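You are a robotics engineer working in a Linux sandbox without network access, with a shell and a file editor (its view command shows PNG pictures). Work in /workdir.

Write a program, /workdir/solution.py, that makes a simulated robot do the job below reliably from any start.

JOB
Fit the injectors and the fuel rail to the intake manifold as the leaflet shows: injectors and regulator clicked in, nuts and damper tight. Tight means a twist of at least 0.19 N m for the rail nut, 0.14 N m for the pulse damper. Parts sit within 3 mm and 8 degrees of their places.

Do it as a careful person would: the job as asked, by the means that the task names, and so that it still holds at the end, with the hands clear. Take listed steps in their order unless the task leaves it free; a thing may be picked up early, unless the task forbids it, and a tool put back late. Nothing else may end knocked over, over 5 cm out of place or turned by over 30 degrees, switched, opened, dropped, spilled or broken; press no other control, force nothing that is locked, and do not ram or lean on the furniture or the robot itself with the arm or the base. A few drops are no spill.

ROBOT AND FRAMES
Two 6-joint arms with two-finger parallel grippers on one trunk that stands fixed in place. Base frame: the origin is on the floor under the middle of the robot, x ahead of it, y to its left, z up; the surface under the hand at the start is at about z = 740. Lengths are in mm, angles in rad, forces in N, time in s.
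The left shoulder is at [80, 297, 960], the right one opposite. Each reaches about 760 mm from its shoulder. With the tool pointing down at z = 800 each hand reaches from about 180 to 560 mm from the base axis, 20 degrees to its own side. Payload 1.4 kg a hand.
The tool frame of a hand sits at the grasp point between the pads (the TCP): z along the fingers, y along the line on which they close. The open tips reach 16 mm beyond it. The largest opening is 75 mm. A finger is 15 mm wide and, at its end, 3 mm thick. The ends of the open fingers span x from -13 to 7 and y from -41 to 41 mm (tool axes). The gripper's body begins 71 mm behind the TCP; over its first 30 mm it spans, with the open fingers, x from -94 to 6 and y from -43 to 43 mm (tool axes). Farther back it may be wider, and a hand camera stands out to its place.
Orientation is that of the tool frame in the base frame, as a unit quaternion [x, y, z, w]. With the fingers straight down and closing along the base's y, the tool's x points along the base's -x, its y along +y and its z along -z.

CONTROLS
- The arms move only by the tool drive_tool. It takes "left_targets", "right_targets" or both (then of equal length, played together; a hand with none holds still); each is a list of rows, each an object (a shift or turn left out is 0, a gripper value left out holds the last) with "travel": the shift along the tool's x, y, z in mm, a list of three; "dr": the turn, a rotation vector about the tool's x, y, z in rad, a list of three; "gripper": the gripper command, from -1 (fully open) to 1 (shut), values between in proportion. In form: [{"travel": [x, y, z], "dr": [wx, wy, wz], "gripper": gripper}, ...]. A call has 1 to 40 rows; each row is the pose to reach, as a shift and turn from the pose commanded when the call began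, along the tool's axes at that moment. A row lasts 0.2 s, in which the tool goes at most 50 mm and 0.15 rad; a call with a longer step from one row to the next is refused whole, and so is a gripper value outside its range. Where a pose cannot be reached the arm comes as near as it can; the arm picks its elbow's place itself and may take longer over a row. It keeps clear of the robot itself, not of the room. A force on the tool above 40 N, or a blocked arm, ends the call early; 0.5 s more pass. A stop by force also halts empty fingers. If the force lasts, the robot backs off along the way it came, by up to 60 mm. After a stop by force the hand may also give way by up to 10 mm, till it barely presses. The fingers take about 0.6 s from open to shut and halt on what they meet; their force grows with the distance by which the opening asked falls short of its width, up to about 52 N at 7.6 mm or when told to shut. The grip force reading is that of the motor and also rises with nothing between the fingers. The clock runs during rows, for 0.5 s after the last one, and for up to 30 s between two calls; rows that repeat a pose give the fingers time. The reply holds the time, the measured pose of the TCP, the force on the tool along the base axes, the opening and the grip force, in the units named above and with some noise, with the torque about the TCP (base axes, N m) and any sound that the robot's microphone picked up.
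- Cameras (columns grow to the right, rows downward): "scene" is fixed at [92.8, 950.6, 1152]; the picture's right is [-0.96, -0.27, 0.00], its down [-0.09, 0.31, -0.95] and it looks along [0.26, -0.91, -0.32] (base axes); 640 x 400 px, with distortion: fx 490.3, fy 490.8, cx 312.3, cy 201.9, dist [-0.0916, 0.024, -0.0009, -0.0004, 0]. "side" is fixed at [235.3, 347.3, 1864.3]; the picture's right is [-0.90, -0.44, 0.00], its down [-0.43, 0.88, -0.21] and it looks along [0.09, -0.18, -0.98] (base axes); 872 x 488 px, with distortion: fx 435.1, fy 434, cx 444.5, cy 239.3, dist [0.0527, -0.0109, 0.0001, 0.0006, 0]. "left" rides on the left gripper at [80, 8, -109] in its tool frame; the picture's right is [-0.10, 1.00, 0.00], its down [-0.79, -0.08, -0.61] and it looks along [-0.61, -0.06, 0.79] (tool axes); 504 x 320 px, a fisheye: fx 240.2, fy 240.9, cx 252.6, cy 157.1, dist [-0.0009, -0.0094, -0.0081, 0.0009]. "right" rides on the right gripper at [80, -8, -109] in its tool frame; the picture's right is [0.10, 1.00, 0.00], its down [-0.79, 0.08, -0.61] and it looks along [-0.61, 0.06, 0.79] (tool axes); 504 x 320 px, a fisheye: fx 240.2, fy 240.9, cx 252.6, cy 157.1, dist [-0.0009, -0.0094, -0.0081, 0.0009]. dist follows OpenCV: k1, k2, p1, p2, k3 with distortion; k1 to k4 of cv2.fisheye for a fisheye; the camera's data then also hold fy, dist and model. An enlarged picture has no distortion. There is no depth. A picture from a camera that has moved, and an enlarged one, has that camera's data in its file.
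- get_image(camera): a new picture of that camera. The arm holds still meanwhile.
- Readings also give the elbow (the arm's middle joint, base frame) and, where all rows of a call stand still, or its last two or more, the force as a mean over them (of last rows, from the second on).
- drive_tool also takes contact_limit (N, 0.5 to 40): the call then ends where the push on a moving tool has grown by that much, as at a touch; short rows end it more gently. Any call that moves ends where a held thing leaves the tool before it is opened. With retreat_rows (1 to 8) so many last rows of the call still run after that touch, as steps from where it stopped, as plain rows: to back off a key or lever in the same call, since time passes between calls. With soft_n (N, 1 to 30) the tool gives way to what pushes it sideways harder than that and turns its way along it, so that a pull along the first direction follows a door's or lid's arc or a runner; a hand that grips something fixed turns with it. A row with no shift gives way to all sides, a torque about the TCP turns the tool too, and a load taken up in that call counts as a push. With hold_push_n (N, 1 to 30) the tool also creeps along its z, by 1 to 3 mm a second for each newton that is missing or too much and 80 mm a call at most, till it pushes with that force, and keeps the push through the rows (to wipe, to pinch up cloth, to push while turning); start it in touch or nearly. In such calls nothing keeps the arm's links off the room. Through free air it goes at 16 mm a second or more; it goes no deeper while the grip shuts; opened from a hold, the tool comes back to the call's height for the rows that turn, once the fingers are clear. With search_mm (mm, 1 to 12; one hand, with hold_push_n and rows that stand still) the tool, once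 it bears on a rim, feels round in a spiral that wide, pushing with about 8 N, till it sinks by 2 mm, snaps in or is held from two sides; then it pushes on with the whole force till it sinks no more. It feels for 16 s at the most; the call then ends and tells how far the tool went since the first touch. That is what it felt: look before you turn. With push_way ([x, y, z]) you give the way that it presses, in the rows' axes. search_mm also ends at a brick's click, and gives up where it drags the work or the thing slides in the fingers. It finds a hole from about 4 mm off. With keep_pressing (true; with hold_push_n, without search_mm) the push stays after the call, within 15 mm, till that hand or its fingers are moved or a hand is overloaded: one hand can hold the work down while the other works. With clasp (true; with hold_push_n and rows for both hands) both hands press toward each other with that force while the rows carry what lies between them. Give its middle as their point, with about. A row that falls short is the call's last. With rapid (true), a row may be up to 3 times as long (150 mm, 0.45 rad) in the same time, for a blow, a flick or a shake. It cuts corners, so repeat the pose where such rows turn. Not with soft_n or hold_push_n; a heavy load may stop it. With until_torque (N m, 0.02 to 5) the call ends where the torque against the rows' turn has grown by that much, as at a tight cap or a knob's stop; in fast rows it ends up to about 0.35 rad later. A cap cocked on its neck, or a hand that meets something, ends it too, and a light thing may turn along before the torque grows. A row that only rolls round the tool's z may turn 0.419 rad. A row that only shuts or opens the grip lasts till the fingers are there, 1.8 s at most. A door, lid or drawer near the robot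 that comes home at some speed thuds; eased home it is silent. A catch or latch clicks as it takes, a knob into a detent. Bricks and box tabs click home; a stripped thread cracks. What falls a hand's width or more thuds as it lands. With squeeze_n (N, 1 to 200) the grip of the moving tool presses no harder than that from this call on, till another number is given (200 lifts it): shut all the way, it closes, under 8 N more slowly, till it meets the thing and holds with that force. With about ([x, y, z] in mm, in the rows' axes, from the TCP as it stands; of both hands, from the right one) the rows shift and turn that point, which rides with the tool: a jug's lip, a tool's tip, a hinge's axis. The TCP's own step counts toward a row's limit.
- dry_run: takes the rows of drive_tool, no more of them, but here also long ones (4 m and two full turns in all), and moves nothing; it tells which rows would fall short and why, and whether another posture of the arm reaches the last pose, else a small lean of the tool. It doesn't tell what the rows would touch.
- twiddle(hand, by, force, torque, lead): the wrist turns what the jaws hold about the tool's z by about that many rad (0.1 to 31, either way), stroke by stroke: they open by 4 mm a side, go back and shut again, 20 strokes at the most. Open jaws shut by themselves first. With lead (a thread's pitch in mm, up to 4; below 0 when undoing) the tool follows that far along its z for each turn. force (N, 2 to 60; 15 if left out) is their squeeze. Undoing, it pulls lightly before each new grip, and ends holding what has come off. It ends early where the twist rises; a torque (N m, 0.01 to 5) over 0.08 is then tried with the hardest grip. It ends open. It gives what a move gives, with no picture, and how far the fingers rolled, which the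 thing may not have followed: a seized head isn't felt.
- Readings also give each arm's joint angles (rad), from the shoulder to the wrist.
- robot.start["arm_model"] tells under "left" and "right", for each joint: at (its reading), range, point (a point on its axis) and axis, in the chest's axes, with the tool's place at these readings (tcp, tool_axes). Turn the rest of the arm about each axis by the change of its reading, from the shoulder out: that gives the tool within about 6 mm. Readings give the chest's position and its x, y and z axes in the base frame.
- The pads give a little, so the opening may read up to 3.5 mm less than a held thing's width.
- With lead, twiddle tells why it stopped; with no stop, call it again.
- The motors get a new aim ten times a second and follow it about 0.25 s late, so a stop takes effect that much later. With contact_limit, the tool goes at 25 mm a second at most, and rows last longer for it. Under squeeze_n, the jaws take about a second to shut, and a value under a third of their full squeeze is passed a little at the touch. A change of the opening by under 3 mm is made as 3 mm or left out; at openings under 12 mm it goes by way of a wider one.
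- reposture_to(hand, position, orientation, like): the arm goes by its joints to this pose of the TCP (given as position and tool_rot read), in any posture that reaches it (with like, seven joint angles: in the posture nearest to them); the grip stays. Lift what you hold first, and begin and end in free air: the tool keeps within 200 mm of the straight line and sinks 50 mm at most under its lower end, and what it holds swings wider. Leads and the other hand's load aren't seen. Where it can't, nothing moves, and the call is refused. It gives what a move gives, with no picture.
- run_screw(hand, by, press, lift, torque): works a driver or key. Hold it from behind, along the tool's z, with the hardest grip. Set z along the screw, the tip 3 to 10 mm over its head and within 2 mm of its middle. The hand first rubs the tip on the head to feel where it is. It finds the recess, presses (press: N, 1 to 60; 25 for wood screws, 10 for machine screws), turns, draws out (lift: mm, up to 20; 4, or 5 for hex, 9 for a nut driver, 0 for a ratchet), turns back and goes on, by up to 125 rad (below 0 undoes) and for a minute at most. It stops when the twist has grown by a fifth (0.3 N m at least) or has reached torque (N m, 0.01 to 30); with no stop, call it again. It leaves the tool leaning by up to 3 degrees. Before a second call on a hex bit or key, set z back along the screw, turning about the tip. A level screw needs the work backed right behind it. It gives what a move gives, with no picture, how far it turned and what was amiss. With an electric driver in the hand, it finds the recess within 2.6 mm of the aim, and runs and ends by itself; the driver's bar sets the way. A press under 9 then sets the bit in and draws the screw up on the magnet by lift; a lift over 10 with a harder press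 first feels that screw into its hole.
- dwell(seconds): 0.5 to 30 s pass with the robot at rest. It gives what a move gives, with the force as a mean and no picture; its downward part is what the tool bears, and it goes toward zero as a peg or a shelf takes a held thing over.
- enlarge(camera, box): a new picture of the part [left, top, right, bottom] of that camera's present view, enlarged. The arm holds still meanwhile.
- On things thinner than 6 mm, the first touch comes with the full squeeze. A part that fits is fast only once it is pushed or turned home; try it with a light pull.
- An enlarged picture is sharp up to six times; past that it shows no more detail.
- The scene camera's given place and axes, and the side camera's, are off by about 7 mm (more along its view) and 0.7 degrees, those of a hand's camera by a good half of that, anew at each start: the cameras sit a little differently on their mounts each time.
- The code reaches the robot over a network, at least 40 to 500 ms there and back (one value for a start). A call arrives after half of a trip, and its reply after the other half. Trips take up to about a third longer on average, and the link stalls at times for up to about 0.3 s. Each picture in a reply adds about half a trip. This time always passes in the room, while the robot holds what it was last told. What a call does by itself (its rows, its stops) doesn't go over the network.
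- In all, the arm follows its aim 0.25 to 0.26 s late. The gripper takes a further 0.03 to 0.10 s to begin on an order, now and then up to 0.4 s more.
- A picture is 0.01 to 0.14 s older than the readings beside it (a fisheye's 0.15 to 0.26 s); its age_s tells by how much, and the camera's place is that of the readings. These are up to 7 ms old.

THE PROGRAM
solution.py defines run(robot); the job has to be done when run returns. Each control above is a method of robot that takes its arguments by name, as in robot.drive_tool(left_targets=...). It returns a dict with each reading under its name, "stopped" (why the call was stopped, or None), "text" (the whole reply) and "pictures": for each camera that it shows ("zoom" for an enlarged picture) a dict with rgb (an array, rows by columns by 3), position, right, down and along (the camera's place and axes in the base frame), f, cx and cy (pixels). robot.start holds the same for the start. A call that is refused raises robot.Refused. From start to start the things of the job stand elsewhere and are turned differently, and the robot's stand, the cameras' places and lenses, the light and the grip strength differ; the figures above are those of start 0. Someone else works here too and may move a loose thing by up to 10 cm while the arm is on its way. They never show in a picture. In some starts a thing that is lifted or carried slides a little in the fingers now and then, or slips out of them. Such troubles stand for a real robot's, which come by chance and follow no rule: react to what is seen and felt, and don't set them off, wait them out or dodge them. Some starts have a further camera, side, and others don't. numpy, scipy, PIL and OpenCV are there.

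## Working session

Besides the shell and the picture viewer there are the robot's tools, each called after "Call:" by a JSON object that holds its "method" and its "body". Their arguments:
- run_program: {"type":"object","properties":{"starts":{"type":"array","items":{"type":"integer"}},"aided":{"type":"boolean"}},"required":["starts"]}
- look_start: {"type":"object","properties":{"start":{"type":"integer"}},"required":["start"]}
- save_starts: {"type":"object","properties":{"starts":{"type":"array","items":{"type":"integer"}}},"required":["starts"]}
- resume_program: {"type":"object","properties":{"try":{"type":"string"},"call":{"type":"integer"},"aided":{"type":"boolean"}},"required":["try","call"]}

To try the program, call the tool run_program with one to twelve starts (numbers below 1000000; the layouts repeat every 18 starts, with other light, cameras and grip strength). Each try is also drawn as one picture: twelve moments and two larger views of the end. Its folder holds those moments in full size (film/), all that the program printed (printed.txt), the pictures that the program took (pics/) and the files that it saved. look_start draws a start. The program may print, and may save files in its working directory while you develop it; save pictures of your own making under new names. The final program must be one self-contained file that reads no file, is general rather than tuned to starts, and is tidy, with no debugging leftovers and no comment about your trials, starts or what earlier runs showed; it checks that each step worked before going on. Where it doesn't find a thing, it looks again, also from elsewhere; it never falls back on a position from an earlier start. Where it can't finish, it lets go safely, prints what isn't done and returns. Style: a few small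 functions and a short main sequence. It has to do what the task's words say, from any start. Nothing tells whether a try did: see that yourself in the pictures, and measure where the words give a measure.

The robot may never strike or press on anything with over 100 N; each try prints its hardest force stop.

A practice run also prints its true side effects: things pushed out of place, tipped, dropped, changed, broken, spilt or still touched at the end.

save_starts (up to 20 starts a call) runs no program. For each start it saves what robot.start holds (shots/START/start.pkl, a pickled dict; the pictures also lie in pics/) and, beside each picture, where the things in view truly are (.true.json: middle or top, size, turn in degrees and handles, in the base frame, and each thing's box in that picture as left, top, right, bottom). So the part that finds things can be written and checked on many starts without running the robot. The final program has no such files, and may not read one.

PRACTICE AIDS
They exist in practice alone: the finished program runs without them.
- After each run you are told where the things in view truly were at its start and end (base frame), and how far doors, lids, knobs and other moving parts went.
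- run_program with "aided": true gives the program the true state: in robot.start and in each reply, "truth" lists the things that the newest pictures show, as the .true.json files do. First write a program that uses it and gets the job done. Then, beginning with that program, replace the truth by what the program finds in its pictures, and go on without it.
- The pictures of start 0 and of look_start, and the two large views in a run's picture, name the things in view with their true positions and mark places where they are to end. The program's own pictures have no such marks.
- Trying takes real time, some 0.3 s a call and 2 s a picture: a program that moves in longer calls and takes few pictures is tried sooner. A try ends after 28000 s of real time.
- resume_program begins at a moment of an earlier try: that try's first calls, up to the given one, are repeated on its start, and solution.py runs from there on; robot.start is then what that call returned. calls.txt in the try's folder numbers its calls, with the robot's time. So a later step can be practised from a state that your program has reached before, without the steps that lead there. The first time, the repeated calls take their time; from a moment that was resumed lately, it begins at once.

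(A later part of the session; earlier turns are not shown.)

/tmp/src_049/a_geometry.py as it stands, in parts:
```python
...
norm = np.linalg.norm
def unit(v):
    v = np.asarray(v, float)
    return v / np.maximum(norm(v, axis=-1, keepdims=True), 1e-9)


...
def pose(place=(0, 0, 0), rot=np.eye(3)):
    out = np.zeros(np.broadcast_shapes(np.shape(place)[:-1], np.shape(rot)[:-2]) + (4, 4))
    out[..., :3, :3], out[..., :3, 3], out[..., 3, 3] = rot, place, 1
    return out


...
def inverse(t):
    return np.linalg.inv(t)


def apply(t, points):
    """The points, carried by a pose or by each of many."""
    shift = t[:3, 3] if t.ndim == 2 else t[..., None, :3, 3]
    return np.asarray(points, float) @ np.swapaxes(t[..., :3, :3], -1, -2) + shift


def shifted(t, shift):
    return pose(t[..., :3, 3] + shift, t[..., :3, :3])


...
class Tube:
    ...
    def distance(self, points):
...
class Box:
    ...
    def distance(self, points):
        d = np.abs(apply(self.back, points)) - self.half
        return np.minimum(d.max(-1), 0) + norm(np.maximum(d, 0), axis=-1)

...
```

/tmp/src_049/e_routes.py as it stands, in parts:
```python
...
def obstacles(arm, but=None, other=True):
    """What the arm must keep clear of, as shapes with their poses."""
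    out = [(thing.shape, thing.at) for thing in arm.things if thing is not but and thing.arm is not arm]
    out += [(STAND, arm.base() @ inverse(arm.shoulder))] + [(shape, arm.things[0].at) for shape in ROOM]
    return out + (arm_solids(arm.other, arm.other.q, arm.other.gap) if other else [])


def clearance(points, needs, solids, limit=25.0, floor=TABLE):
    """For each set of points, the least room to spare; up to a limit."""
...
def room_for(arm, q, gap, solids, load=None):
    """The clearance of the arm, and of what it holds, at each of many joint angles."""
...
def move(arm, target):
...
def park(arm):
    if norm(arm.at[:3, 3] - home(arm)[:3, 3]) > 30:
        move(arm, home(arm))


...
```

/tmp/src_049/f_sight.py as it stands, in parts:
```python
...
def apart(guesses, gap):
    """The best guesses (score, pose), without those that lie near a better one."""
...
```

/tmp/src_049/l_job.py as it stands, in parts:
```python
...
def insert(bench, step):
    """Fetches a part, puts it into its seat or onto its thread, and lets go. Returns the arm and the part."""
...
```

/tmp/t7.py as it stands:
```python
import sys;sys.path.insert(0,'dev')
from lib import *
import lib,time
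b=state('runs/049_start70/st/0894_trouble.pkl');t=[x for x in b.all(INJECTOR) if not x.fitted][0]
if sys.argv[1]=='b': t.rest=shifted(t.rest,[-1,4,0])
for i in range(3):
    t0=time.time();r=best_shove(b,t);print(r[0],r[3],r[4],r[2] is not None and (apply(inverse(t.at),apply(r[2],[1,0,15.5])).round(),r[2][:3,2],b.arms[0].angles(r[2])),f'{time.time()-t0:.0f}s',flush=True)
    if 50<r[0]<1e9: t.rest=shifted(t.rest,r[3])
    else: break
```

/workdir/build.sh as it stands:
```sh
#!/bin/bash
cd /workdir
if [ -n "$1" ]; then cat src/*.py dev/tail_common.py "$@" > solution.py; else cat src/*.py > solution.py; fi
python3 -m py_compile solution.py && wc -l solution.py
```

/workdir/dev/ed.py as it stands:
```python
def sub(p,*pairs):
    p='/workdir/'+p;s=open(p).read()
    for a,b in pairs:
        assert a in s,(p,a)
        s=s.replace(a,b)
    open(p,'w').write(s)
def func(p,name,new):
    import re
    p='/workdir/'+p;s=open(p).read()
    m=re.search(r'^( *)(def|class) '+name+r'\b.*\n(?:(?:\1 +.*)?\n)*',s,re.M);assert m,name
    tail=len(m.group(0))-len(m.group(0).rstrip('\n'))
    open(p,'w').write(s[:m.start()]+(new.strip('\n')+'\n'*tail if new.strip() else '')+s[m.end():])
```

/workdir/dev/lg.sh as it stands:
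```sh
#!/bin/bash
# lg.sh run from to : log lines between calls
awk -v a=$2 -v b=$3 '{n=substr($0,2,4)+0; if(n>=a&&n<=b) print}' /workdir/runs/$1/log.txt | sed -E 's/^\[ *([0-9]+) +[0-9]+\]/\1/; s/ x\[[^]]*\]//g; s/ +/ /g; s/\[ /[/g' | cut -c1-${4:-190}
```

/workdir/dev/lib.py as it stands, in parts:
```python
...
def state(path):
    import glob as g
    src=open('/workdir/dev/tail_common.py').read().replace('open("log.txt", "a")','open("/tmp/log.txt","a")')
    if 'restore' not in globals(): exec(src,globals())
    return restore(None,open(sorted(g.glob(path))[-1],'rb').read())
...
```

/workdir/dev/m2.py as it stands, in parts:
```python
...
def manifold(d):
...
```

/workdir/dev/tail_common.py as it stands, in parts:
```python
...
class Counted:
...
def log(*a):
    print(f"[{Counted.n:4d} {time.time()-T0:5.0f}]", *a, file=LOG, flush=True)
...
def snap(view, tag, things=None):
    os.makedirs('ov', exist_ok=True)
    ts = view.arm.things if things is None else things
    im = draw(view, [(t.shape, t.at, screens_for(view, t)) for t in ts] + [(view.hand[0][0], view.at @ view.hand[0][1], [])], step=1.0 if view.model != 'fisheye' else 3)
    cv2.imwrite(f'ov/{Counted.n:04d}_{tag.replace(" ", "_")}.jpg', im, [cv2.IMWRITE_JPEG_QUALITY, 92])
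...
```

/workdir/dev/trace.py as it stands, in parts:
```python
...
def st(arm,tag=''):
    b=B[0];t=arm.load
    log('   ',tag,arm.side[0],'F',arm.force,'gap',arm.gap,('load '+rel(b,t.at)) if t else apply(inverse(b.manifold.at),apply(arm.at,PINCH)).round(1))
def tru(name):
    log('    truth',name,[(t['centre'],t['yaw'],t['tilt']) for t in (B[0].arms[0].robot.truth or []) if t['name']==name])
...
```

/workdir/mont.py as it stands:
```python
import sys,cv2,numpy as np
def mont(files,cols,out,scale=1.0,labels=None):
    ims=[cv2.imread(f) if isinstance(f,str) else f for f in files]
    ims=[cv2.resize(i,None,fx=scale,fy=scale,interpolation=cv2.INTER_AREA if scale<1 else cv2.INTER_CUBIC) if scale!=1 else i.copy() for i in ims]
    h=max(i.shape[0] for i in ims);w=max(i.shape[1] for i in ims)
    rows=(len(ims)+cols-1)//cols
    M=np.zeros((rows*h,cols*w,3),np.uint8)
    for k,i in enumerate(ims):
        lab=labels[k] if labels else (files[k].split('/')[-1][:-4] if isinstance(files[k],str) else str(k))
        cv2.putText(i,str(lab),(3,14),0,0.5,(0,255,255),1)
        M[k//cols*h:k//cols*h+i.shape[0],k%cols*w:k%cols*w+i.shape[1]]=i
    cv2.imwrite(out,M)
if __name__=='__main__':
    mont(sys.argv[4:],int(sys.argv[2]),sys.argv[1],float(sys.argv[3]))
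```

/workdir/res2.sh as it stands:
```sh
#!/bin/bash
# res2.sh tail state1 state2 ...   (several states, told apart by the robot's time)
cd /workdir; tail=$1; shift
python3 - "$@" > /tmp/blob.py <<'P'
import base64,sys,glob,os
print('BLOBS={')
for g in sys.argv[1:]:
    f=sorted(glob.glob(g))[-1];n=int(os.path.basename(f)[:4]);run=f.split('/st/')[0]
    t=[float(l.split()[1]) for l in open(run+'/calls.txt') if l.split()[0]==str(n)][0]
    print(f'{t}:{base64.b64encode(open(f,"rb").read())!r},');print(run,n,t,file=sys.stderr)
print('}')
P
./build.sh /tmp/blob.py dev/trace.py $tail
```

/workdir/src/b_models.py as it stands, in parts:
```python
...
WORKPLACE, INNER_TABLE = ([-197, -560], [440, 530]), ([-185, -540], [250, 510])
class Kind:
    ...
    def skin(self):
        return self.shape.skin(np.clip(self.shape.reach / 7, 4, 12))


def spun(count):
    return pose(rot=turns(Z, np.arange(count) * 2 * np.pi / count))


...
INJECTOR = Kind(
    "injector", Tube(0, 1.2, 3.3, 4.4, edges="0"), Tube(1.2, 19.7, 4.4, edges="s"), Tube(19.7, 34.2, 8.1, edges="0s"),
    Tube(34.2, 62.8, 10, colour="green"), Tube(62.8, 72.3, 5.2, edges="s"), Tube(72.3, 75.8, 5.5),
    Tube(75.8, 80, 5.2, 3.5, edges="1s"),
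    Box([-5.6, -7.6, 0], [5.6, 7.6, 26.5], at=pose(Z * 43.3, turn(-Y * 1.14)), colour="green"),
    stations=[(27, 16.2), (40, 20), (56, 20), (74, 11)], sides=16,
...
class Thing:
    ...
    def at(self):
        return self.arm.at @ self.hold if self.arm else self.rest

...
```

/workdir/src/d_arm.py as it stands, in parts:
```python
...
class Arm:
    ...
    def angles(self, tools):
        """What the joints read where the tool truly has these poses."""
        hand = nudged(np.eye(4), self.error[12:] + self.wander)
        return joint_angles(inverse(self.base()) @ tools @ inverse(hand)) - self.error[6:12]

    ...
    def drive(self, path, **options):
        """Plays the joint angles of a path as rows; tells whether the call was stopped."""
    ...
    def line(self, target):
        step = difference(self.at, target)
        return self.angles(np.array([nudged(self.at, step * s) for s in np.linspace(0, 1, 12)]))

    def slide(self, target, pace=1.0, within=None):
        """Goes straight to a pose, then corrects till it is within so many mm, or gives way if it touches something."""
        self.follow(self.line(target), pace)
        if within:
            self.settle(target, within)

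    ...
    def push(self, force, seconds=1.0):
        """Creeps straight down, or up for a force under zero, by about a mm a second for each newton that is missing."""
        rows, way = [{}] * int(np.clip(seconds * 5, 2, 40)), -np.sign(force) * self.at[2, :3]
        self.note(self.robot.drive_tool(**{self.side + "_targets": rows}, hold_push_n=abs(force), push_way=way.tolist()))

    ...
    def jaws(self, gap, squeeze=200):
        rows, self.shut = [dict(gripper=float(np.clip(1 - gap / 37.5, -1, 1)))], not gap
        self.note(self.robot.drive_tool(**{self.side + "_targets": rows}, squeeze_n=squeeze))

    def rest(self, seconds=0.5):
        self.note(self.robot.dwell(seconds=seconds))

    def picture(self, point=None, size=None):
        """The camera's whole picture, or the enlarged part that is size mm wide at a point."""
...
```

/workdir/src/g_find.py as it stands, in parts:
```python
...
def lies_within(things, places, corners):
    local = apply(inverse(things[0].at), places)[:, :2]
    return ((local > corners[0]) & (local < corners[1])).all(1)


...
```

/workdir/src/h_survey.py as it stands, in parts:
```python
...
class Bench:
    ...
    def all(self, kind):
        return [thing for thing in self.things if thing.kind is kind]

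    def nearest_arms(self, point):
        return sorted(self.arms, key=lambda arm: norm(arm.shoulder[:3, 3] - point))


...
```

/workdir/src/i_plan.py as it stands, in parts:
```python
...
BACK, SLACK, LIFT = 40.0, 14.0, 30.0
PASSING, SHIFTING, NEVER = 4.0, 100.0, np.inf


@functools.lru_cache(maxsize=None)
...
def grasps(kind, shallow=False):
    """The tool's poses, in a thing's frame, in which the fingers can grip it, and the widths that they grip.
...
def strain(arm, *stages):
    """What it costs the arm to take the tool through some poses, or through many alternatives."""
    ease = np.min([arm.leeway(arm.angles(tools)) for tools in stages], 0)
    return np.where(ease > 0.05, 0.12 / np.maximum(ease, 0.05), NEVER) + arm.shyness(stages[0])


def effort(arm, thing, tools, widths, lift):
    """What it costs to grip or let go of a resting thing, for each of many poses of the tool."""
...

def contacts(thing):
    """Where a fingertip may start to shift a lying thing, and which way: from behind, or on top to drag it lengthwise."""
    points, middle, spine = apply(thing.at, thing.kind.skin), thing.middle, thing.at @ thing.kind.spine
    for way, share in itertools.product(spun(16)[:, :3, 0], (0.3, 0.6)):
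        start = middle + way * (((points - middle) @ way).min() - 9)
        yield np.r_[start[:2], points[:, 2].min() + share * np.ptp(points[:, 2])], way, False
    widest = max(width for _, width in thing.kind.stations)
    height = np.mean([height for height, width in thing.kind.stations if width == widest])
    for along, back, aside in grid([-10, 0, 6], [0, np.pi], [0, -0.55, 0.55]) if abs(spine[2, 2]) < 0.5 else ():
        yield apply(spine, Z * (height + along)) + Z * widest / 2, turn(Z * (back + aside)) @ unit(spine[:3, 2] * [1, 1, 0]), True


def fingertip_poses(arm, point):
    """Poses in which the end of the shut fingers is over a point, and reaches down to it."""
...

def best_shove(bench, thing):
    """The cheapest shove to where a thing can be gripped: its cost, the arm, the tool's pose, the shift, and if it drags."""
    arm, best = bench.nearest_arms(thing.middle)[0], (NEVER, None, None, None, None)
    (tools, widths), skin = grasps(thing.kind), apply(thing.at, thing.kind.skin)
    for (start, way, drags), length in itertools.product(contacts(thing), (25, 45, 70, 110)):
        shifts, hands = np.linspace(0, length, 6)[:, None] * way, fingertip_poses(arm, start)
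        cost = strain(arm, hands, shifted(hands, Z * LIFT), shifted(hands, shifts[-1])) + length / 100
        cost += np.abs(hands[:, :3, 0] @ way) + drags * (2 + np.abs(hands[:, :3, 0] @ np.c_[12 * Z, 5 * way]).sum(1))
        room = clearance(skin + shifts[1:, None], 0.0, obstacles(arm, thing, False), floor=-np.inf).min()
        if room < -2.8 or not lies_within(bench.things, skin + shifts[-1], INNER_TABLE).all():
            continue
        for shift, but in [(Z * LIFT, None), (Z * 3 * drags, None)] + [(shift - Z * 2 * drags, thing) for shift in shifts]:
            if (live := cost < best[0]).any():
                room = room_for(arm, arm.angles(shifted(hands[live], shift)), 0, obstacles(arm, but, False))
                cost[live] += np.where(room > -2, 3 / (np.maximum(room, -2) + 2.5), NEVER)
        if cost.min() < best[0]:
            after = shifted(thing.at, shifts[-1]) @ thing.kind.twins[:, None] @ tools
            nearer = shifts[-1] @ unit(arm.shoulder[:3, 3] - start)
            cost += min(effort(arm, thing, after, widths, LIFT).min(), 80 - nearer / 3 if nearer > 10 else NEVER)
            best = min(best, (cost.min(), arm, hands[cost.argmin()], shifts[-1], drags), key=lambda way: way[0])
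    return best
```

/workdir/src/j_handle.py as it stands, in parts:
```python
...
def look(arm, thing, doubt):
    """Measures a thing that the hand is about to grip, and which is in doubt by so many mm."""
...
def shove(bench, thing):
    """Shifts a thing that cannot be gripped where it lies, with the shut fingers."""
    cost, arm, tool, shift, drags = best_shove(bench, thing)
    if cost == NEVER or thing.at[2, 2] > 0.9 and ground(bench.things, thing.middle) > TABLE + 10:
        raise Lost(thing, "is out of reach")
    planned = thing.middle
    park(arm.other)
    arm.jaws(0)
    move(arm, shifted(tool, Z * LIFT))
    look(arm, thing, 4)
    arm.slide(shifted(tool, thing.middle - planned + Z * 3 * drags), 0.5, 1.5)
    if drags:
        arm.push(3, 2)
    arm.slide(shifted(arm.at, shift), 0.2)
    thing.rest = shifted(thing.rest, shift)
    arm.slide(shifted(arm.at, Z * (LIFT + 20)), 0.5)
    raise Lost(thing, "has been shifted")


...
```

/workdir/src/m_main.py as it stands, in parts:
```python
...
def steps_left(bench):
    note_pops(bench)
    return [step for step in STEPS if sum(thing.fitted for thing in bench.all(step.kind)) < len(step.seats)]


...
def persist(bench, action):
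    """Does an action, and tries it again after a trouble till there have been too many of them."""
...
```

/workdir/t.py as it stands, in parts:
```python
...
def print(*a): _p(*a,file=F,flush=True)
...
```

```bash
cd /workdir && cat > /tmp/t8.py <<'E'
import sys;sys.path.insert(0,'dev')
from lib import *
import lib,time
b=state('runs/049_start70/st/0894_trouble.pkl')
thing=[x for x in b.all(INJECTOR) if not x.fitted][0];arm=b.arms[0]
M=inverse(b.manifold.at);skin=apply(thing.at,thing.kind.skin);tools,widths=grasps(INJECTOR)
for (start,way,drags) in contacts(thing):
    if not drags or way[1]<0: continue
    for length in (25,45,70):
        shifts=np.linspace(0,length,6)[:,None]*way
        hands=fingertip_poses(arm,start);hands=hands[strain(arm,hands,shifted(hands,Z*LIFT),shifted(hands,shifts[-1]))<NEVER]
        rs=np.array([room_for(arm,arm.angles(shifted(hands,s)),0,obstacles(arm,but,False)) for s,but in [(Z*LIFT,None),(Z*3,None)]+[(s-2*Z,thing) for s in shifts]])
        i=rs.min(0).argmax()
        after=shifted(thing.at,shifts[-1])@tools
        print(apply(M,start).round(),way[:2],length,rs[:,i].round(1),clearance(skin+shifts[1:,None],0.0,obstacles(arm,thing,False),floor=-np.inf).min().round(1),effort(arm,thing,after,widths,LIFT).min().round(1),hands[i][:3,2])
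E
OMP_NUM_THREADS=1 python3 /tmp/t8.py | sed 's/np.float64//g; s/array//g'
```

```text
[165. 112.  21.] [-0.51  0.86] 25 [ 9.1 -5.7 -8.6 -7.7 -6.2 -6.2 -6.3 -7. ] -1.9 inf [ 0.41 -0.71 -0.57]
[165. 112.  21.] [-0.51  0.86] 45 [-7.8 -7.7 -8.4 -8.3 -7.8 -7.4 -3.9 -0. ] -2.1 inf [ 0.6  -0.55 -0.57]
[165. 112.  21.] [-0.51  0.86] 70 [-7.8 -7.7 -8.4 -6.3 -6.5 -0.3  7.7  9.1] -2.4 inf [ 0.6  -0.55 -0.57]
[165. 112.  21.] [0.01 1.  ] 25 [11.4  0.2 -3.3 -2.7 -2.7 -2.4 -2.3 -1.8] 2.2 inf [ 0.33 -0.57 -0.75]
[165. 112.  21.] [0.01 1.  ] 45 [18.7 -0.8 -4.6 -4.  -2.9 -2.7 -2.6 -1.6] 1.9 inf [ 0.46 -0.07 -0.89]
[165. 112.  21.] [0.01 1.  ] 70 [18.7 -0.8 -4.6 -3.  -2.7 -1.6  5.3 17.1] 1.7 inf [ 0.46 -0.07 -0.89]
[165. 112.  21.] [-0.88  0.47] 25 [ 2.9 -4.4 -9.4 -9.4 -9.4 -9.4 -9.4 -9.4] -2.7 inf [ 0.45 -0.76 -0.47]
[165. 112.  21.] [-0.88  0.47] 45 [ 2.9 -4.4 -9.4 -9.4 -9.4 -9.4 -9.4 -9.4] -10.2 inf [ 0.45 -0.76 -0.47]
[165. 112.  21.] [-0.88  0.47] 70 [ 2.9 -4.4 -9.4 -9.4 -9.4 -9.4 -9.4 -9.4] -13.0 inf [ 0.45 -0.76 -0.47]
[170. 103.  21.] [-0.51  0.86] 25 [11.4 -4.1 -6.5 -5.6 -4.8 -7.  -6.2 -7.5] -1.9 inf [ 0.37 -0.65 -0.67]
[170. 103.  21.] [-0.51  0.86] 45 [ 0.4 -4.6 -9.6 -9.6 -9.6 -9.6 -9.6 -9.6] -2.1 inf [ 0.64 -0.6  -0.47]
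[170. 103.  21.] [-0.51  0.86] 70 [ 0.4 -4.6 -9.6 -9.6 -9.6 -9.6 -9.6 -9.6] -2.4 inf [ 0.64 -0.6  -0.47]
[170. 103.  21.] [0.01 1.  ] 25 [19.9 -1.3 -5.9 -5.8 -5.8 -5.8 -5.8 -5.8] 2.2 inf [ 0.56 -0.09 -0.83]
[170. 103.  21.] [0.01 1.  ] 45 [19.9 -1.3 -5.9 -5.8 -5.8 -5.8 -4.4 -3.7] 1.9 inf [ 0.56 -0.09 -0.83]
[170. 103.  21.] [0.01 1.  ] 70 [19.9 -1.3 -5.9 -5.8 -5.1 -3.7 -3.1 -2.1] 1.7 inf [ 0.56 -0.09 -0.83]
[170. 103.  21.] [-0.88  0.47] 25 [ 0.4 -4.6 -9.6 -9.6 -9.6 -9.6 -9.6 -9.6] -2.7 inf [ 0.64 -0.6  -0.47]
[170. 103.  21.] [-0.88  0.47] 45 [ 0.4 -4.6 -9.6 -9.6 -9.6 -9.6 -9.6 -9.6] -10.2 inf [ 0.64 -0.6  -0.47]
[170. 103.  21.] [-0.88  0.47] 70 [ 0.4 -4.6 -9.6 -9.6 -9.6 -9.6 -9.6 -9.6] -13.0 inf [ 0.64 -0.6  -0.47]
[173.  98.  21.] [-0.51  0.86] 25 [ 1.5 -4.6 -9.6 -9.6 -9.6 -9.6 -9.6 -9.6] -1.9 inf [ 0.64 -0.61 -0.47]
[173.  98.  21.] [-0.51  0.86] 45 [-1.6 -6.6 -9.6 -9.6 -9.6 -9.6 -9.6 -9.6] -2.1 inf [ 0.79 -0.39 -0.47]
[173.  98.  21.] [-0.51  0.86] 70 [-0.1 -4.6 -9.6 -9.6 -9.6 -9.6 -9.6 -9.6] -2.4 inf [ 0.43 -0.77 -0.47]
[173.  98.  21.] [0.01 1.  ] 25 [20.2 -1.6 -6.3 -6.3 -6.3 -6.3 -6.3 -6.2] 2.2 inf [ 0.56  0.08 -0.83]
[173.  98.  21.] [0.01 1.  ] 45 [20.2 -1.6 -6.3 -6.3 -6.3 -6.2 -6.2 -6.1] 1.9 inf [ 0.56  0.08 -0.83]
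[173.  98.  21.] [0.01 1.  ] 70 [20.2 -1.6 -6.3 -6.3 -6.2 -6.2 -6.1  2.9] 1.7 inf [ 0.56  0.08 -0.83]
[173.  98.  21.] [-0.88  0.47] 25 [-0.1 -4.6 -9.6 -9.6 -9.6 -9.6 -9.6 -9.6] -2.7 inf [ 0.43 -0.77 -0.47]
[173.  98.  21.] [-0.88  0.47] 45 [ 1.5 -4.6 -9.6 -9.6 -9.6 -9.6 -9.6 -9.6] -10.2 inf [ 0.64 -0.61 -0.47]
[173.  98.  21.] [-0.88  0.47] 70 [ 1.5 -4.6 -9.6 -9.6 -9.6 -9.6 -9.6 -9.6] -13.0 inf [ 0.64 -0.61 -0.47]
```

```bash
cd /workdir && cat > /tmp/e6.py <<'E'
import sys;sys.path.insert(0,'dev')
from ed import *
func('src/i_plan.py','contacts','''
def contacts(thing):
    """Where a fingertip may start to shift a thing, which ways, and whether it drags it by its top or pushes from behind."""
    points, middle = apply(thing.at, thing.kind.skin), thing.middle
    for i, share in itertools.product(range(len(WAYS)), (0.3, 0.6)):
        start = middle + WAYS[i] * (((points - middle) @ WAYS[i]).min() - 9)
        yield np.r_[start[:2], points[:, 2].min() + share * np.ptp(points[:, 2])], [i], False
    fine = thing.shape.skin(2.5)
    tops = apply(thing.at, fine[thing.shape.distance(fine - 4 * thing.at[2, :3]) < -3.8])
    for _, top in apart([(-norm(top - middle), pose(top)) for top in tops if top[2] > points[:, 2].max() - 5], 7):
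        yield top[:3, 3], range(len(WAYS)), True
''')
func('src/i_plan.py','best_shove','''
def tightness(arm, tools, cost, but):
    """What it costs to have the shut hand in those of many poses whose cost so far is finite."""
    room = np.full(len(tools), -np.inf)
    if (live := cost < NEVER).any():
        room[live] = room_for(arm, arm.angles(tools[live]), 0, obstacles(arm, but, False))
    return np.where(room > -2.5, 10 / (np.maximum(room, -2.5) + 3.5), NEVER) + strain(arm, tools)


def outlook(arm, thing, shift):
    """The cost of gripping a thing after a shift; high where that only makes it freer or nearer, none where it is blocked."""
    (tools, widths), skin, solids = grasps(thing.kind), apply(thing.at, thing.kind.skin), obstacles(arm, thing, False)
    if clearance(skin[None] + shift, 0.0, solids, floor=-np.inf) < -2.5 or not lies_within(arm.things, skin + shift, INNER_TABLE).all():
        return None
    before, after = clearance(thing.middle + 25 * Z + np.array([[0 * Z], [shift]]), 0.0, solids, 60, -np.inf)
    gain = shift @ unit(arm.shoulder[:3, 3] - thing.middle) + after - before
    gripping = effort(arm, thing, shifted(thing.at, shift) @ thing.kind.twins[:, None] @ tools, widths, LIFT).min()
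    return min(gripping, 80 - gain / 3 if gain > 15 else NEVER)


def best_shove(bench, thing):
    """The cheapest shove to where a thing can be gripped: its cost, the arm, the tool's pose, the shift, and if it drags."""
    arm, best = bench.nearest_arms(thing.middle)[0], (NEVER, None, None, None, None)
    after = functools.cache(lambda way, length: outlook(arm, thing, WAYS[way] * length))
    for start, ways, drags in contacts(thing):
        hands = fingertip_poses(arm, start)
        first = strain(arm, hands)
        for height in (3 * drags, LIFT):
            first = np.maximum(first, tightness(arm, shifted(hands, Z * height), first, None))
        for way in ways:
            cost = first
            for length in range(0, 111, 12):
                cost = np.maximum(cost, tightness(arm, shifted(hands, WAYS[way] * length), cost, thing))
                if cost.min() >= best[0] or length and after(way, length) is None:
                    break
                total = cost + np.abs(hands[:, :3, 0] @ (12 * Z if drags else WAYS[way])) / (1 + 5 * drags) + 5 * drags
                if length > 20 and total.min() + length / 50 + after(way, length) < best[0]:
                    best = total.min() + length / 50 + after(way, length), arm, hands[total.argmin()], WAYS[way] * length, drags
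    return best
''')
sub('src/i_plan.py',('PASSING, SHIFTING, NEVER = 4.0, 100.0, np.inf\n','PASSING, SHIFTING, NEVER = 4.0, 100.0, np.inf\nWAYS = spun(16)[:, :3, 0]\n'),
('np.abs(hands[:, :3, 0] @ (12 * Z if drags else WAYS[way])) / (1 + 5 * drags) + 5 * drags','np.abs(hands[:, :3, 0] @ (5 * Z if drags else WAYS[way])) + 5 * drags'))
sub('src/j_handle.py',('''        arm.push(3, 2)
    arm.slide(shifted(arm.at, shift), 0.2)
''','''        arm.push(3, 2)
        arm.drive(arm.line(shifted(arm.at, shift)), hold_push_n=3, push_way=(-arm.at[2, :3]).tolist())
    else:
        arm.slide(shifted(arm.at, shift), 0.2)
'''))
E
python3 /tmp/e6.py; (OMP_NUM_THREADS=1 python3 /tmp/t7.py a > /tmp/o1 2>&1 &  OMP_NUM_THREADS=1 python3 /tmp/t7.py b > /tmp/o2 2>&1; wait); cat /tmp/o1 /tmp/o2
```

```text
inf None None False 6s
19.3686463375993 [ 0. 72.  0.] True (array([ -3., -12.,  41.]), array([ 0.42, -0.38, -0.83]), array([-0.11,  1.28,  0.74,  0.66,  0.34,  1.75])) 6s
```

```bash
cd /workdir && sed -i 's/top\[2\] > points\[:, 2\].max() - 5\]/top[2] > points[:, 2].max() - 7]/' src/i_plan.py && cat > /tmp/t8.py <<'E'
import sys;sys.path.insert(0,'dev')
from lib import *
import lib,time
b=state('runs/049_start70/st/0894_trouble.pkl')
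thing=[x for x in b.all(INJECTOR) if not x.fitted][0];arm=b.arms[0]
M=inverse(b.manifold.at)
print([outlook(arm,thing,Y*l) for l in range(12,111,12)])
for (start,ways,drags) in contacts(thing):
    if not drags: continue
    hands=fingertip_poses(arm,start);hands=hands[strain(arm,hands,shifted(hands,Z*LIFT))<NEVER]
    rs=np.array([room_for(arm,arm.angles(shifted(hands,s)),0,obstacles(arm,but,False)) for s,but in [(Z*LIFT,None),(Z*3,None)]+[(Y*l,thing) for l in (0,12,24,36,48,60)]])
    i=rs.min(0).argmax()
    print(apply(M,start).round(),rs[:,i].round(1),hands[i][:3,2],arm.angles(hands[i]))
E
OMP_NUM_THREADS=1 python3 /tmp/t8.py | sed 's/np.float64//g; s/array//g'
```

```text
[(inf), (inf), (inf), (inf), (74.66111198061516), (74.14443079191123), (73.60601655718831), (72.27556018925814), (69.94043156887648)]
[176. 108.  18.] [ 7.7 -3.9 -5.6 -4.9  2.2  7.1  7.6  7.6] [ 0.41 -0.71 -0.57] [-0.    1.37  0.69  0.51  0.79  1.38]
[167. 112.  21.] [17.3 -1.4 -2.1 -2.1  2.6  4.3  8.7 13.3] [ 0.38 -0.64 -0.67] [-0.03  1.33  0.69  0.64  0.69  1.63]
[184. 110.  17.] [-5.8 -5.6 -5.6 -1.6  3.   3.   3.1  9.5] [ 0.65 -0.59 -0.47] [ 0.07  1.5   0.65  0.14  0.7  -0.92]
[169. 105.  21.] [19.4 -1.9 -4.1 -4.1 -4.1 -3.  -2.2 -0.8] [ 0.56 -0.09 -0.83] [-0.23  1.3   0.74  0.55 -0.04  1.35]
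[160. 120.  19.] [ 9.4 -3.3 -5.5 -5.4 -5.4 -4.8 -3.5 -0.4] [ 0.42 -0.38 -0.83] [-0.1   1.24  0.83  0.61  0.34  1.75]
[175.  99.  21.] [21.3 -2.9 -5.4 -5.4 -5.4 -5.4 -5.4 -4.1] [ 0.56  0.08 -0.83] [-0.14  1.34  0.62  0.65 -0.15 -1.42]
[190. 109.  17.] [21.  -3.  -6.  -6.  -6.  -6.  -6.  -5.7] [ 0.67 -0.32 -0.67] [-0.09  1.36  0.64  0.38  0.26  0.25]
```

```bash
cd /workdir && OMP_NUM_THREADS=1 python3 /tmp/t7.py a; cat > dev/one.py <<'E'
def body(b):
    try: persist(b,fit_next)
    except Trouble as t: log('GAVE UP',t);print('GAVE UP',t)
    log('LEFT',[s.kind.name for s in steps_left(b)])
E
cat >> dev/trace.py <<'E'
_shove=shove
def shove(b,t):
    try: _shove(b,t)
    finally: [st(a,'shoved') for a in b.arms if a.gap<5]
E
./res2.sh dev/one.py 'runs/049_start70/st/0894_trouble.pkl'
```

```text
inf None None False 6s
2514 solution.py
runs/049_start70 894 1270.2
```

Call:
{"method": "resume_program", "body": {"try": "runs/049_start70", "call": 894, "aided": true}}

```text
start 70: the program ran to its end; ended at 1770 s after 273 calls; force stops 0; side effects: none; picture: runs/051_start70/film.png
truly, at the start (base frame, mm): injector seal middle [391.0, 428.0, 772.0], turned -87.0 degrees; injector seal middle [417.0, 397.0, 772.0], turned -87.0 degrees; injector seal middle [395.0, 364.0, 772.0], turned -87.0 degrees; injector seal middle [420.0, 334.0, 772.0], turned -87.0 degrees; rail spacer middle [403.0, -139.0, 783.0], turned -99.0 degrees; rail spacer middle [395.0, -188.0, 783.0], turned -99.0 degrees; fuel rail middle [393.0, 100.0, 777.0], turned -86.0 degrees; fuel injector middle [455.0, 252.0, 749.0], turned 161.0 degrees; fuel injector middle [697.0, 215.0, 750.0], turned 21.0 degrees; fuel injector middle [664.0, 382.0, 749.0], turned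 -83.0 degrees; fuel injector middle [648.0, 471.0, 749.0], turned 96.0 degrees; rail nut middle [462.0, -147.0, 771.0], turned -99.0 degrees; rail nut middle [455.0, -197.0, 771.0], turned -99.0 degrees; pressure regulator middle [534.0, -334.0, 758.0], turned -85.0 degrees; pulse damper middle [419.0, -235.0, 781.0], turned -99.0 degrees; yellow nut driver middle [533.0, -246.0, 808.0], turned -99.0 degrees
truly, at the end (base frame, mm): injector seal middle [526.0, 144.0, 789.0], turned -143.0 degrees; injector seal middle [525.0, 56.0, 789.0], turned 80.0 degrees; injector seal middle [525.0, 232.0, 789.0], turned 66.0 degrees; injector seal middle [525.0, -32.0, 789.0], turned -73.0 degrees; rail spacer middle [403.0, -139.0, 783.0], turned -99.0 degrees; rail spacer middle [395.0, -188.0, 783.0], turned -99.0 degrees; fuel rail middle [392.0, 100.0, 777.0], turned -83.0 degrees; fuel injector middle [516.0, -32.0, 816.0], turned -92.0 degrees; fuel injector middle [697.0, 215.0, 750.0], turned 21.0 degrees; fuel injector middle [516.0, 232.0, 816.0], turned -89.0 degrees; fuel injector middle [516.0, 56.0, 816.0], turned -90.0 degrees; rail nut middle [462.0, -147.0, 771.0], turned -99.0 degrees; rail nut middle [455.0, -197.0, 771.0], turned -99.0 degrees; pressure regulator middle [534.0, -334.0, 758.0], turned -85.0 degrees; pulse damper middle [419.0, -235.0, 781.0], turned -99.0 degrees; leaflet middle [842.0, 202.0, 873.0], turned -90.0 degrees
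Trouble: the injector is out of reach.
Trouble: the injector has been shifted.
Trouble: the injector has been shifted.
Trouble: the injector has been shifted.
Trouble: the injector is out of reach.
Trouble: the injector has been shifted.
Trouble: the injector has been shifted.
Trouble: the injector is out of reach.
Trouble: the injector has been shifted.
Trouble: the injector has been shifted.
GAVE UP the injector has been shifted
```

```bash
cd /workdir && dev/lg.sh 051_start70 0 1300 | grep -v "recovered" | head -40; ls runs/051_start70/ov | tr '\n' ' '
```

```text
894 SHOVE [710.09 211.02 750.35] inf None None
894 TROUBLE the injector is out of reach <shove <shove <fetch <insert <fit_part <fit_next <persist
900 LOOK_FOR injector [710.09 211.02 750.35]
911 inspect injector [710. 211. 752.] 0.68 [141.1 155. 13.2] z[0.51 -0.86 -0.02]
911 SHOVE [705.48 221.45 751.83] 16.5546905730308 [0. 108. 0.] True
915 look left injector 0.62 moved [4.5 -7.4 -1. ] [145.5 147.5 12.2] z[0.51 -0.86 -0.02]
921 push3 l F [0.3 0.3 5. ] gap 0.0 [171.7 107. 28.8]
923 shoved l F [-4.4 0.4 -0.4] gap 0.0 [159.4 214.2 62. ]
923 TROUBLE the injector has been shifted <shove <shove <fetch <insert <fit_part <fit_next <persist
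927 LOOK_FOR injector [709.96 322.01 750.81]
934 inspect injector [710. 322. 752.] 0.08 [183.9 193.9 13. ] z[0.08 1. 0.01]
940 inspect injector [723. 207. 751.] 0.64 [145.5 149.1 11.2] z[0.52 -0.86 -0.01]
940 SHOVE [710.18 215.85 750.2 ] 22.168516470505914 [0. 84. 0.] True
944 look left injector 0.60 moved [0.4 0.4 0.4] [146. 149.7 11.9] z[0.51 -0.86 -0.02]
950 push3 l F [0.2 0.9 6.5] gap 0.0 [171.3 116.4 30.3]
952 shoved l F [0.3 0.5 -1.7] gap 0.0 [157.5 200.5 63.2]
952 TROUBLE the injector has been shifted <shove <shove <fetch <insert <fit_part <fit_next <persist
956 LOOK_FOR injector [710.56 300.29 750.64]
963 inspect injector [711. 300. 752.] 0.08 [186.4 169. 11.4] z[0.12 0.99 -0. ]
969 inspect injector [723. 206. 751.] 0.66 [144.8 150.7 11.3] z[0.51 -0.86 -0.01]
969 SHOVE [709.4 217.34 750.17] 24.110851701104053 [0. 84. 0.] True
973 look left injector 0.62 moved [0.4 -3.6 0.5] [145.4 147.3 12. ] z[0.51 -0.86 -0.02]
979 push3 l F [-0.3 0.2 5. ] gap 0.0 [170.1 115.7 30.4]
981 shoved l F [0.8 -0.3 -1.2] gap 0.0 [155.5 197.4 63.2]
981 TROUBLE the injector has been shifted <shove <shove <fetch <insert <fit_part <fit_next <persist
985 LOOK_FOR injector [709.82 297.75 750.66]
992 inspect injector [710. 298. 752.] 0.08 [165.6 142.9 19.6] z[0.34 0.94 -0.03]
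993 inspect injector [723. 206. 751.] 0.23 [222.8 141. 10.7] z[-0.38 -0.92 -0.08]
996 inspect injector [853. 355. 751.] 0.14 [368.6 318.3 2.1] z[-0.52 -0.85 0.05]
999 inspect injector [833. 294. 751.] 0.23 [313.8 206.1 7.2] z[-0.02 -1. 0.02]
1005 inspect injector [844. 324. 751.] 0.22 [383.4 146. 11.5] z[-0.71 0.71 -0.01]
1008 inspect injector [713. 203. 780.] 0.20 [147. 147.1 8.7] z[0.72 -0.7 0.01]
1011 inspect injector [719. 310. 780.] 0.08 [190.6 183.5 14.1] z[0.23 0.97 -0.09]
1024 inspect injector [719. 210. 751.] 0.66 [144.1 148.6 10.9] z[0.51 -0.86 -0.01]
1024 SHOVE [708.72 215.27 749.72] inf None None
1024 TROUBLE the injector is out of reach <shove <shove <fetch <insert <fit_part <fit_next <persist
1028 LOOK_FOR injector [708.72 215.27 749.72]
1038 inspect injector [709. 215. 752.] 0.66 [143.8 148.6 10.2] z[0.51 -0.86 -0.02]
1038 SHOVE [708.43 215.24 749.72] 91.5994992835822 [0. 108. 0.] True
1042 look left injector 0.61 moved [1.4 -1.2 1.1] [145.4 147.6 12.2] z[0.51 -0.86 -0.02]
0911_insp_injector_0.68.jpg 0915_look.jpg 0934_insp_injector_0.08.jpg 0940_insp_injector_0.64.jpg 0944_look.jpg 0963_insp_injector_0.08.jpg 0969_insp_injector_0.66.jpg 0973_look.jpg 0992_insp_injector_0.08.jpg 0993_insp_injector_0.23.jpg 0996_insp_injector_0.14.jpg 0999_insp_injector_0.23.jpg 1005_insp_injector_0.22.jpg 1008_insp_injector_0.20.jpg 1011_insp_injector_0.08.jpg 1024_insp_injector_0.66.jpg 1038_insp_injector_0.66.jpg 1042_look.jpg 1061_insp_injector_0.07.jpg 1067_insp_injector_0.67.jpg 1071_look.jpg 1090_insp_injector_0.07.jpg 1096_insp_injector_0.69.jpg 1110_insp_injector_0.71.jpg 1114_look.jpg 1133_insp_injector_0.07.jpg 1134_insp_injector_0.16.jpg 1137_insp_injector_0.17.jpg 1140_insp_injector_0.19.jpg 1146_insp_injector_0.24.jpg 1149_insp_injector_0.19.jpg 1155_insp_injector_0.67.jpg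 1159_look.jpg 
```

```bash
cd /workdir && cat > dev/x.py <<'E'
def body(b):
    thing=[x for x in b.all(INJECTOR) if not x.fitted][0];thing.rest=shifted(thing.rest,[-.5,4.5,0])
    cost,arm,tool,shift,drags=best_shove(b,thing)
    planned=thing.middle
    park(arm.other);arm.jaws(0);move(arm,shifted(tool,Z*LIFT));look(arm,thing,4)
    def pics(tag):
        arm.rest();snap(arm.picture(thing.middle,130),tag+'_l');st(arm,tag);tru('fuel injector')
        for cam,box in (('scene',[180,215,260,280]),('side',[335,90,425,160])):
            cv2.imwrite(f'ov/{Counted.n:04d}_{tag}_{cam}.jpg',arm.robot.enlarge(camera=cam,box=box)['pictures']['zoom']['rgb'][...,::-1])
        log('   room',[room_for(arm,arm.q[None],0,[(t.shape,t.at)]).round(1) for t in (b.manifold,thing)])
    arm.slide(shifted(tool,thing.middle-planned+Z*8),0.5,1.5);pics('over')
    arm.push(3,4);pics('on')
    arm.drive(arm.line(shifted(arm.at,unit(shift)*12)),hold_push_n=3,push_way=(-arm.at[2,:3]).tolist());pics('moved')
E
./res2.sh dev/x.py 'runs/049_start70/st/0894_trouble.pkl'
```

```text
2523 solution.pyruns/049_start70 894 1270.2
```

Call:
{"method": "resume_program", "body": {"try": "runs/049_start70", "call": 894, "aided": true}}

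```text
start 70: the program ran to its end; ended at 1303 s after 22 calls; force stops 0; side effects: none; picture: runs/052_start70/film.png
truly, at the start (base frame, mm): injector seal middle [391.0, 428.0, 772.0], turned -87.0 degrees; injector seal middle [417.0, 397.0, 772.0], turned -87.0 degrees; injector seal middle [395.0, 364.0, 772.0], turned -87.0 degrees; injector seal middle [420.0, 334.0, 772.0], turned -87.0 degrees; rail spacer middle [403.0, -139.0, 783.0], turned -99.0 degrees; rail spacer middle [395.0, -188.0, 783.0], turned -99.0 degrees; fuel rail middle [393.0, 100.0, 777.0], turned -86.0 degrees; fuel injector middle [455.0, 252.0, 749.0], turned 161.0 degrees; fuel injector middle [697.0, 215.0, 750.0], turned 21.0 degrees; fuel injector middle [664.0, 382.0, 749.0], turned -83.0 degrees; fuel injector middle [648.0, 471.0, 749.0], turned 96.0 degrees; rail nut middle [462.0, -147.0, 771.0], turned -99.0 degrees; rail nut middle [455.0, -197.0, 771.0], turned -99.0 degrees; pressure regulator middle [534.0, -334.0, 758.0], turned -85.0 degrees; pulse damper middle [419.0, -235.0, 781.0], turned -99.0 degrees; yellow nut driver middle [533.0, -246.0, 808.0], turned -99.0 degrees
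truly, at the end (base frame, mm): injector seal middle [526.0, 144.0, 789.0], turned -143.0 degrees; injector seal middle [525.0, 56.0, 789.0], turned 80.0 degrees; injector seal middle [525.0, 232.0, 789.0], turned 66.0 degrees; injector seal middle [525.0, -32.0, 789.0], turned -73.0 degrees; rail spacer middle [403.0, -139.0, 783.0], turned -99.0 degrees; rail spacer middle [395.0, -188.0, 783.0], turned -99.0 degrees; fuel rail middle [392.0, 100.0, 777.0], turned -83.0 degrees; fuel injector middle [516.0, -32.0, 816.0], turned -92.0 degrees; fuel injector middle [697.0, 215.0, 750.0], turned 21.0 degrees; fuel injector middle [516.0, 232.0, 816.0], turned -89.0 degrees; fuel injector middle [516.0, 56.0, 816.0], turned -90.0 degrees; rail nut middle [462.0, -147.0, 771.0], turned -99.0 degrees; rail nut middle [455.0, -197.0, 771.0], turned -99.0 degrees; pressure regulator middle [534.0, -334.0, 758.0], turned -85.0 degrees; pulse damper middle [419.0, -235.0, 781.0], turned -99.0 degrees; leaflet middle [842.0, 202.0, 873.0], turned -90.0 degrees
```

```bash
cd /workdir && dev/lg.sh 052_start70 0 1300 | cut -c1-150 | grep -v truth; python3 mont.py /tmp/m.png 3 0.9 $(ls runs/052_start70/ov/*_{over,on,moved}_*)
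```

```text
894 SHOVE [709.59 215.52 750.35] 19.16754784137657 [0. 72. 0.] True
899 look left injector 0.61 moved [0.8 1.1 0.2] [145.8 150. 11.8] z[0.51 -0.86 -0.02]
904 over l F [5.2 0. -0.2] gap 0.0 [167.7 118. 34.9]
906 room [array([3.7]), array([7.8])]
907 push3 l F [-0.9 0.2 5.6] gap 0.0 [176.2 118.6 28.5]
909 on l F [-1.1 0.3 5.2] gap 0.0 [176.1 117. 28.9]
911 room [array([-1.6]), array([4.])]
914 moved l F [1.9 -2.6 4.6] gap 0.0 [178.8 121.4 28.2]
916 room [array([-4.7]), array([4.9])]
```

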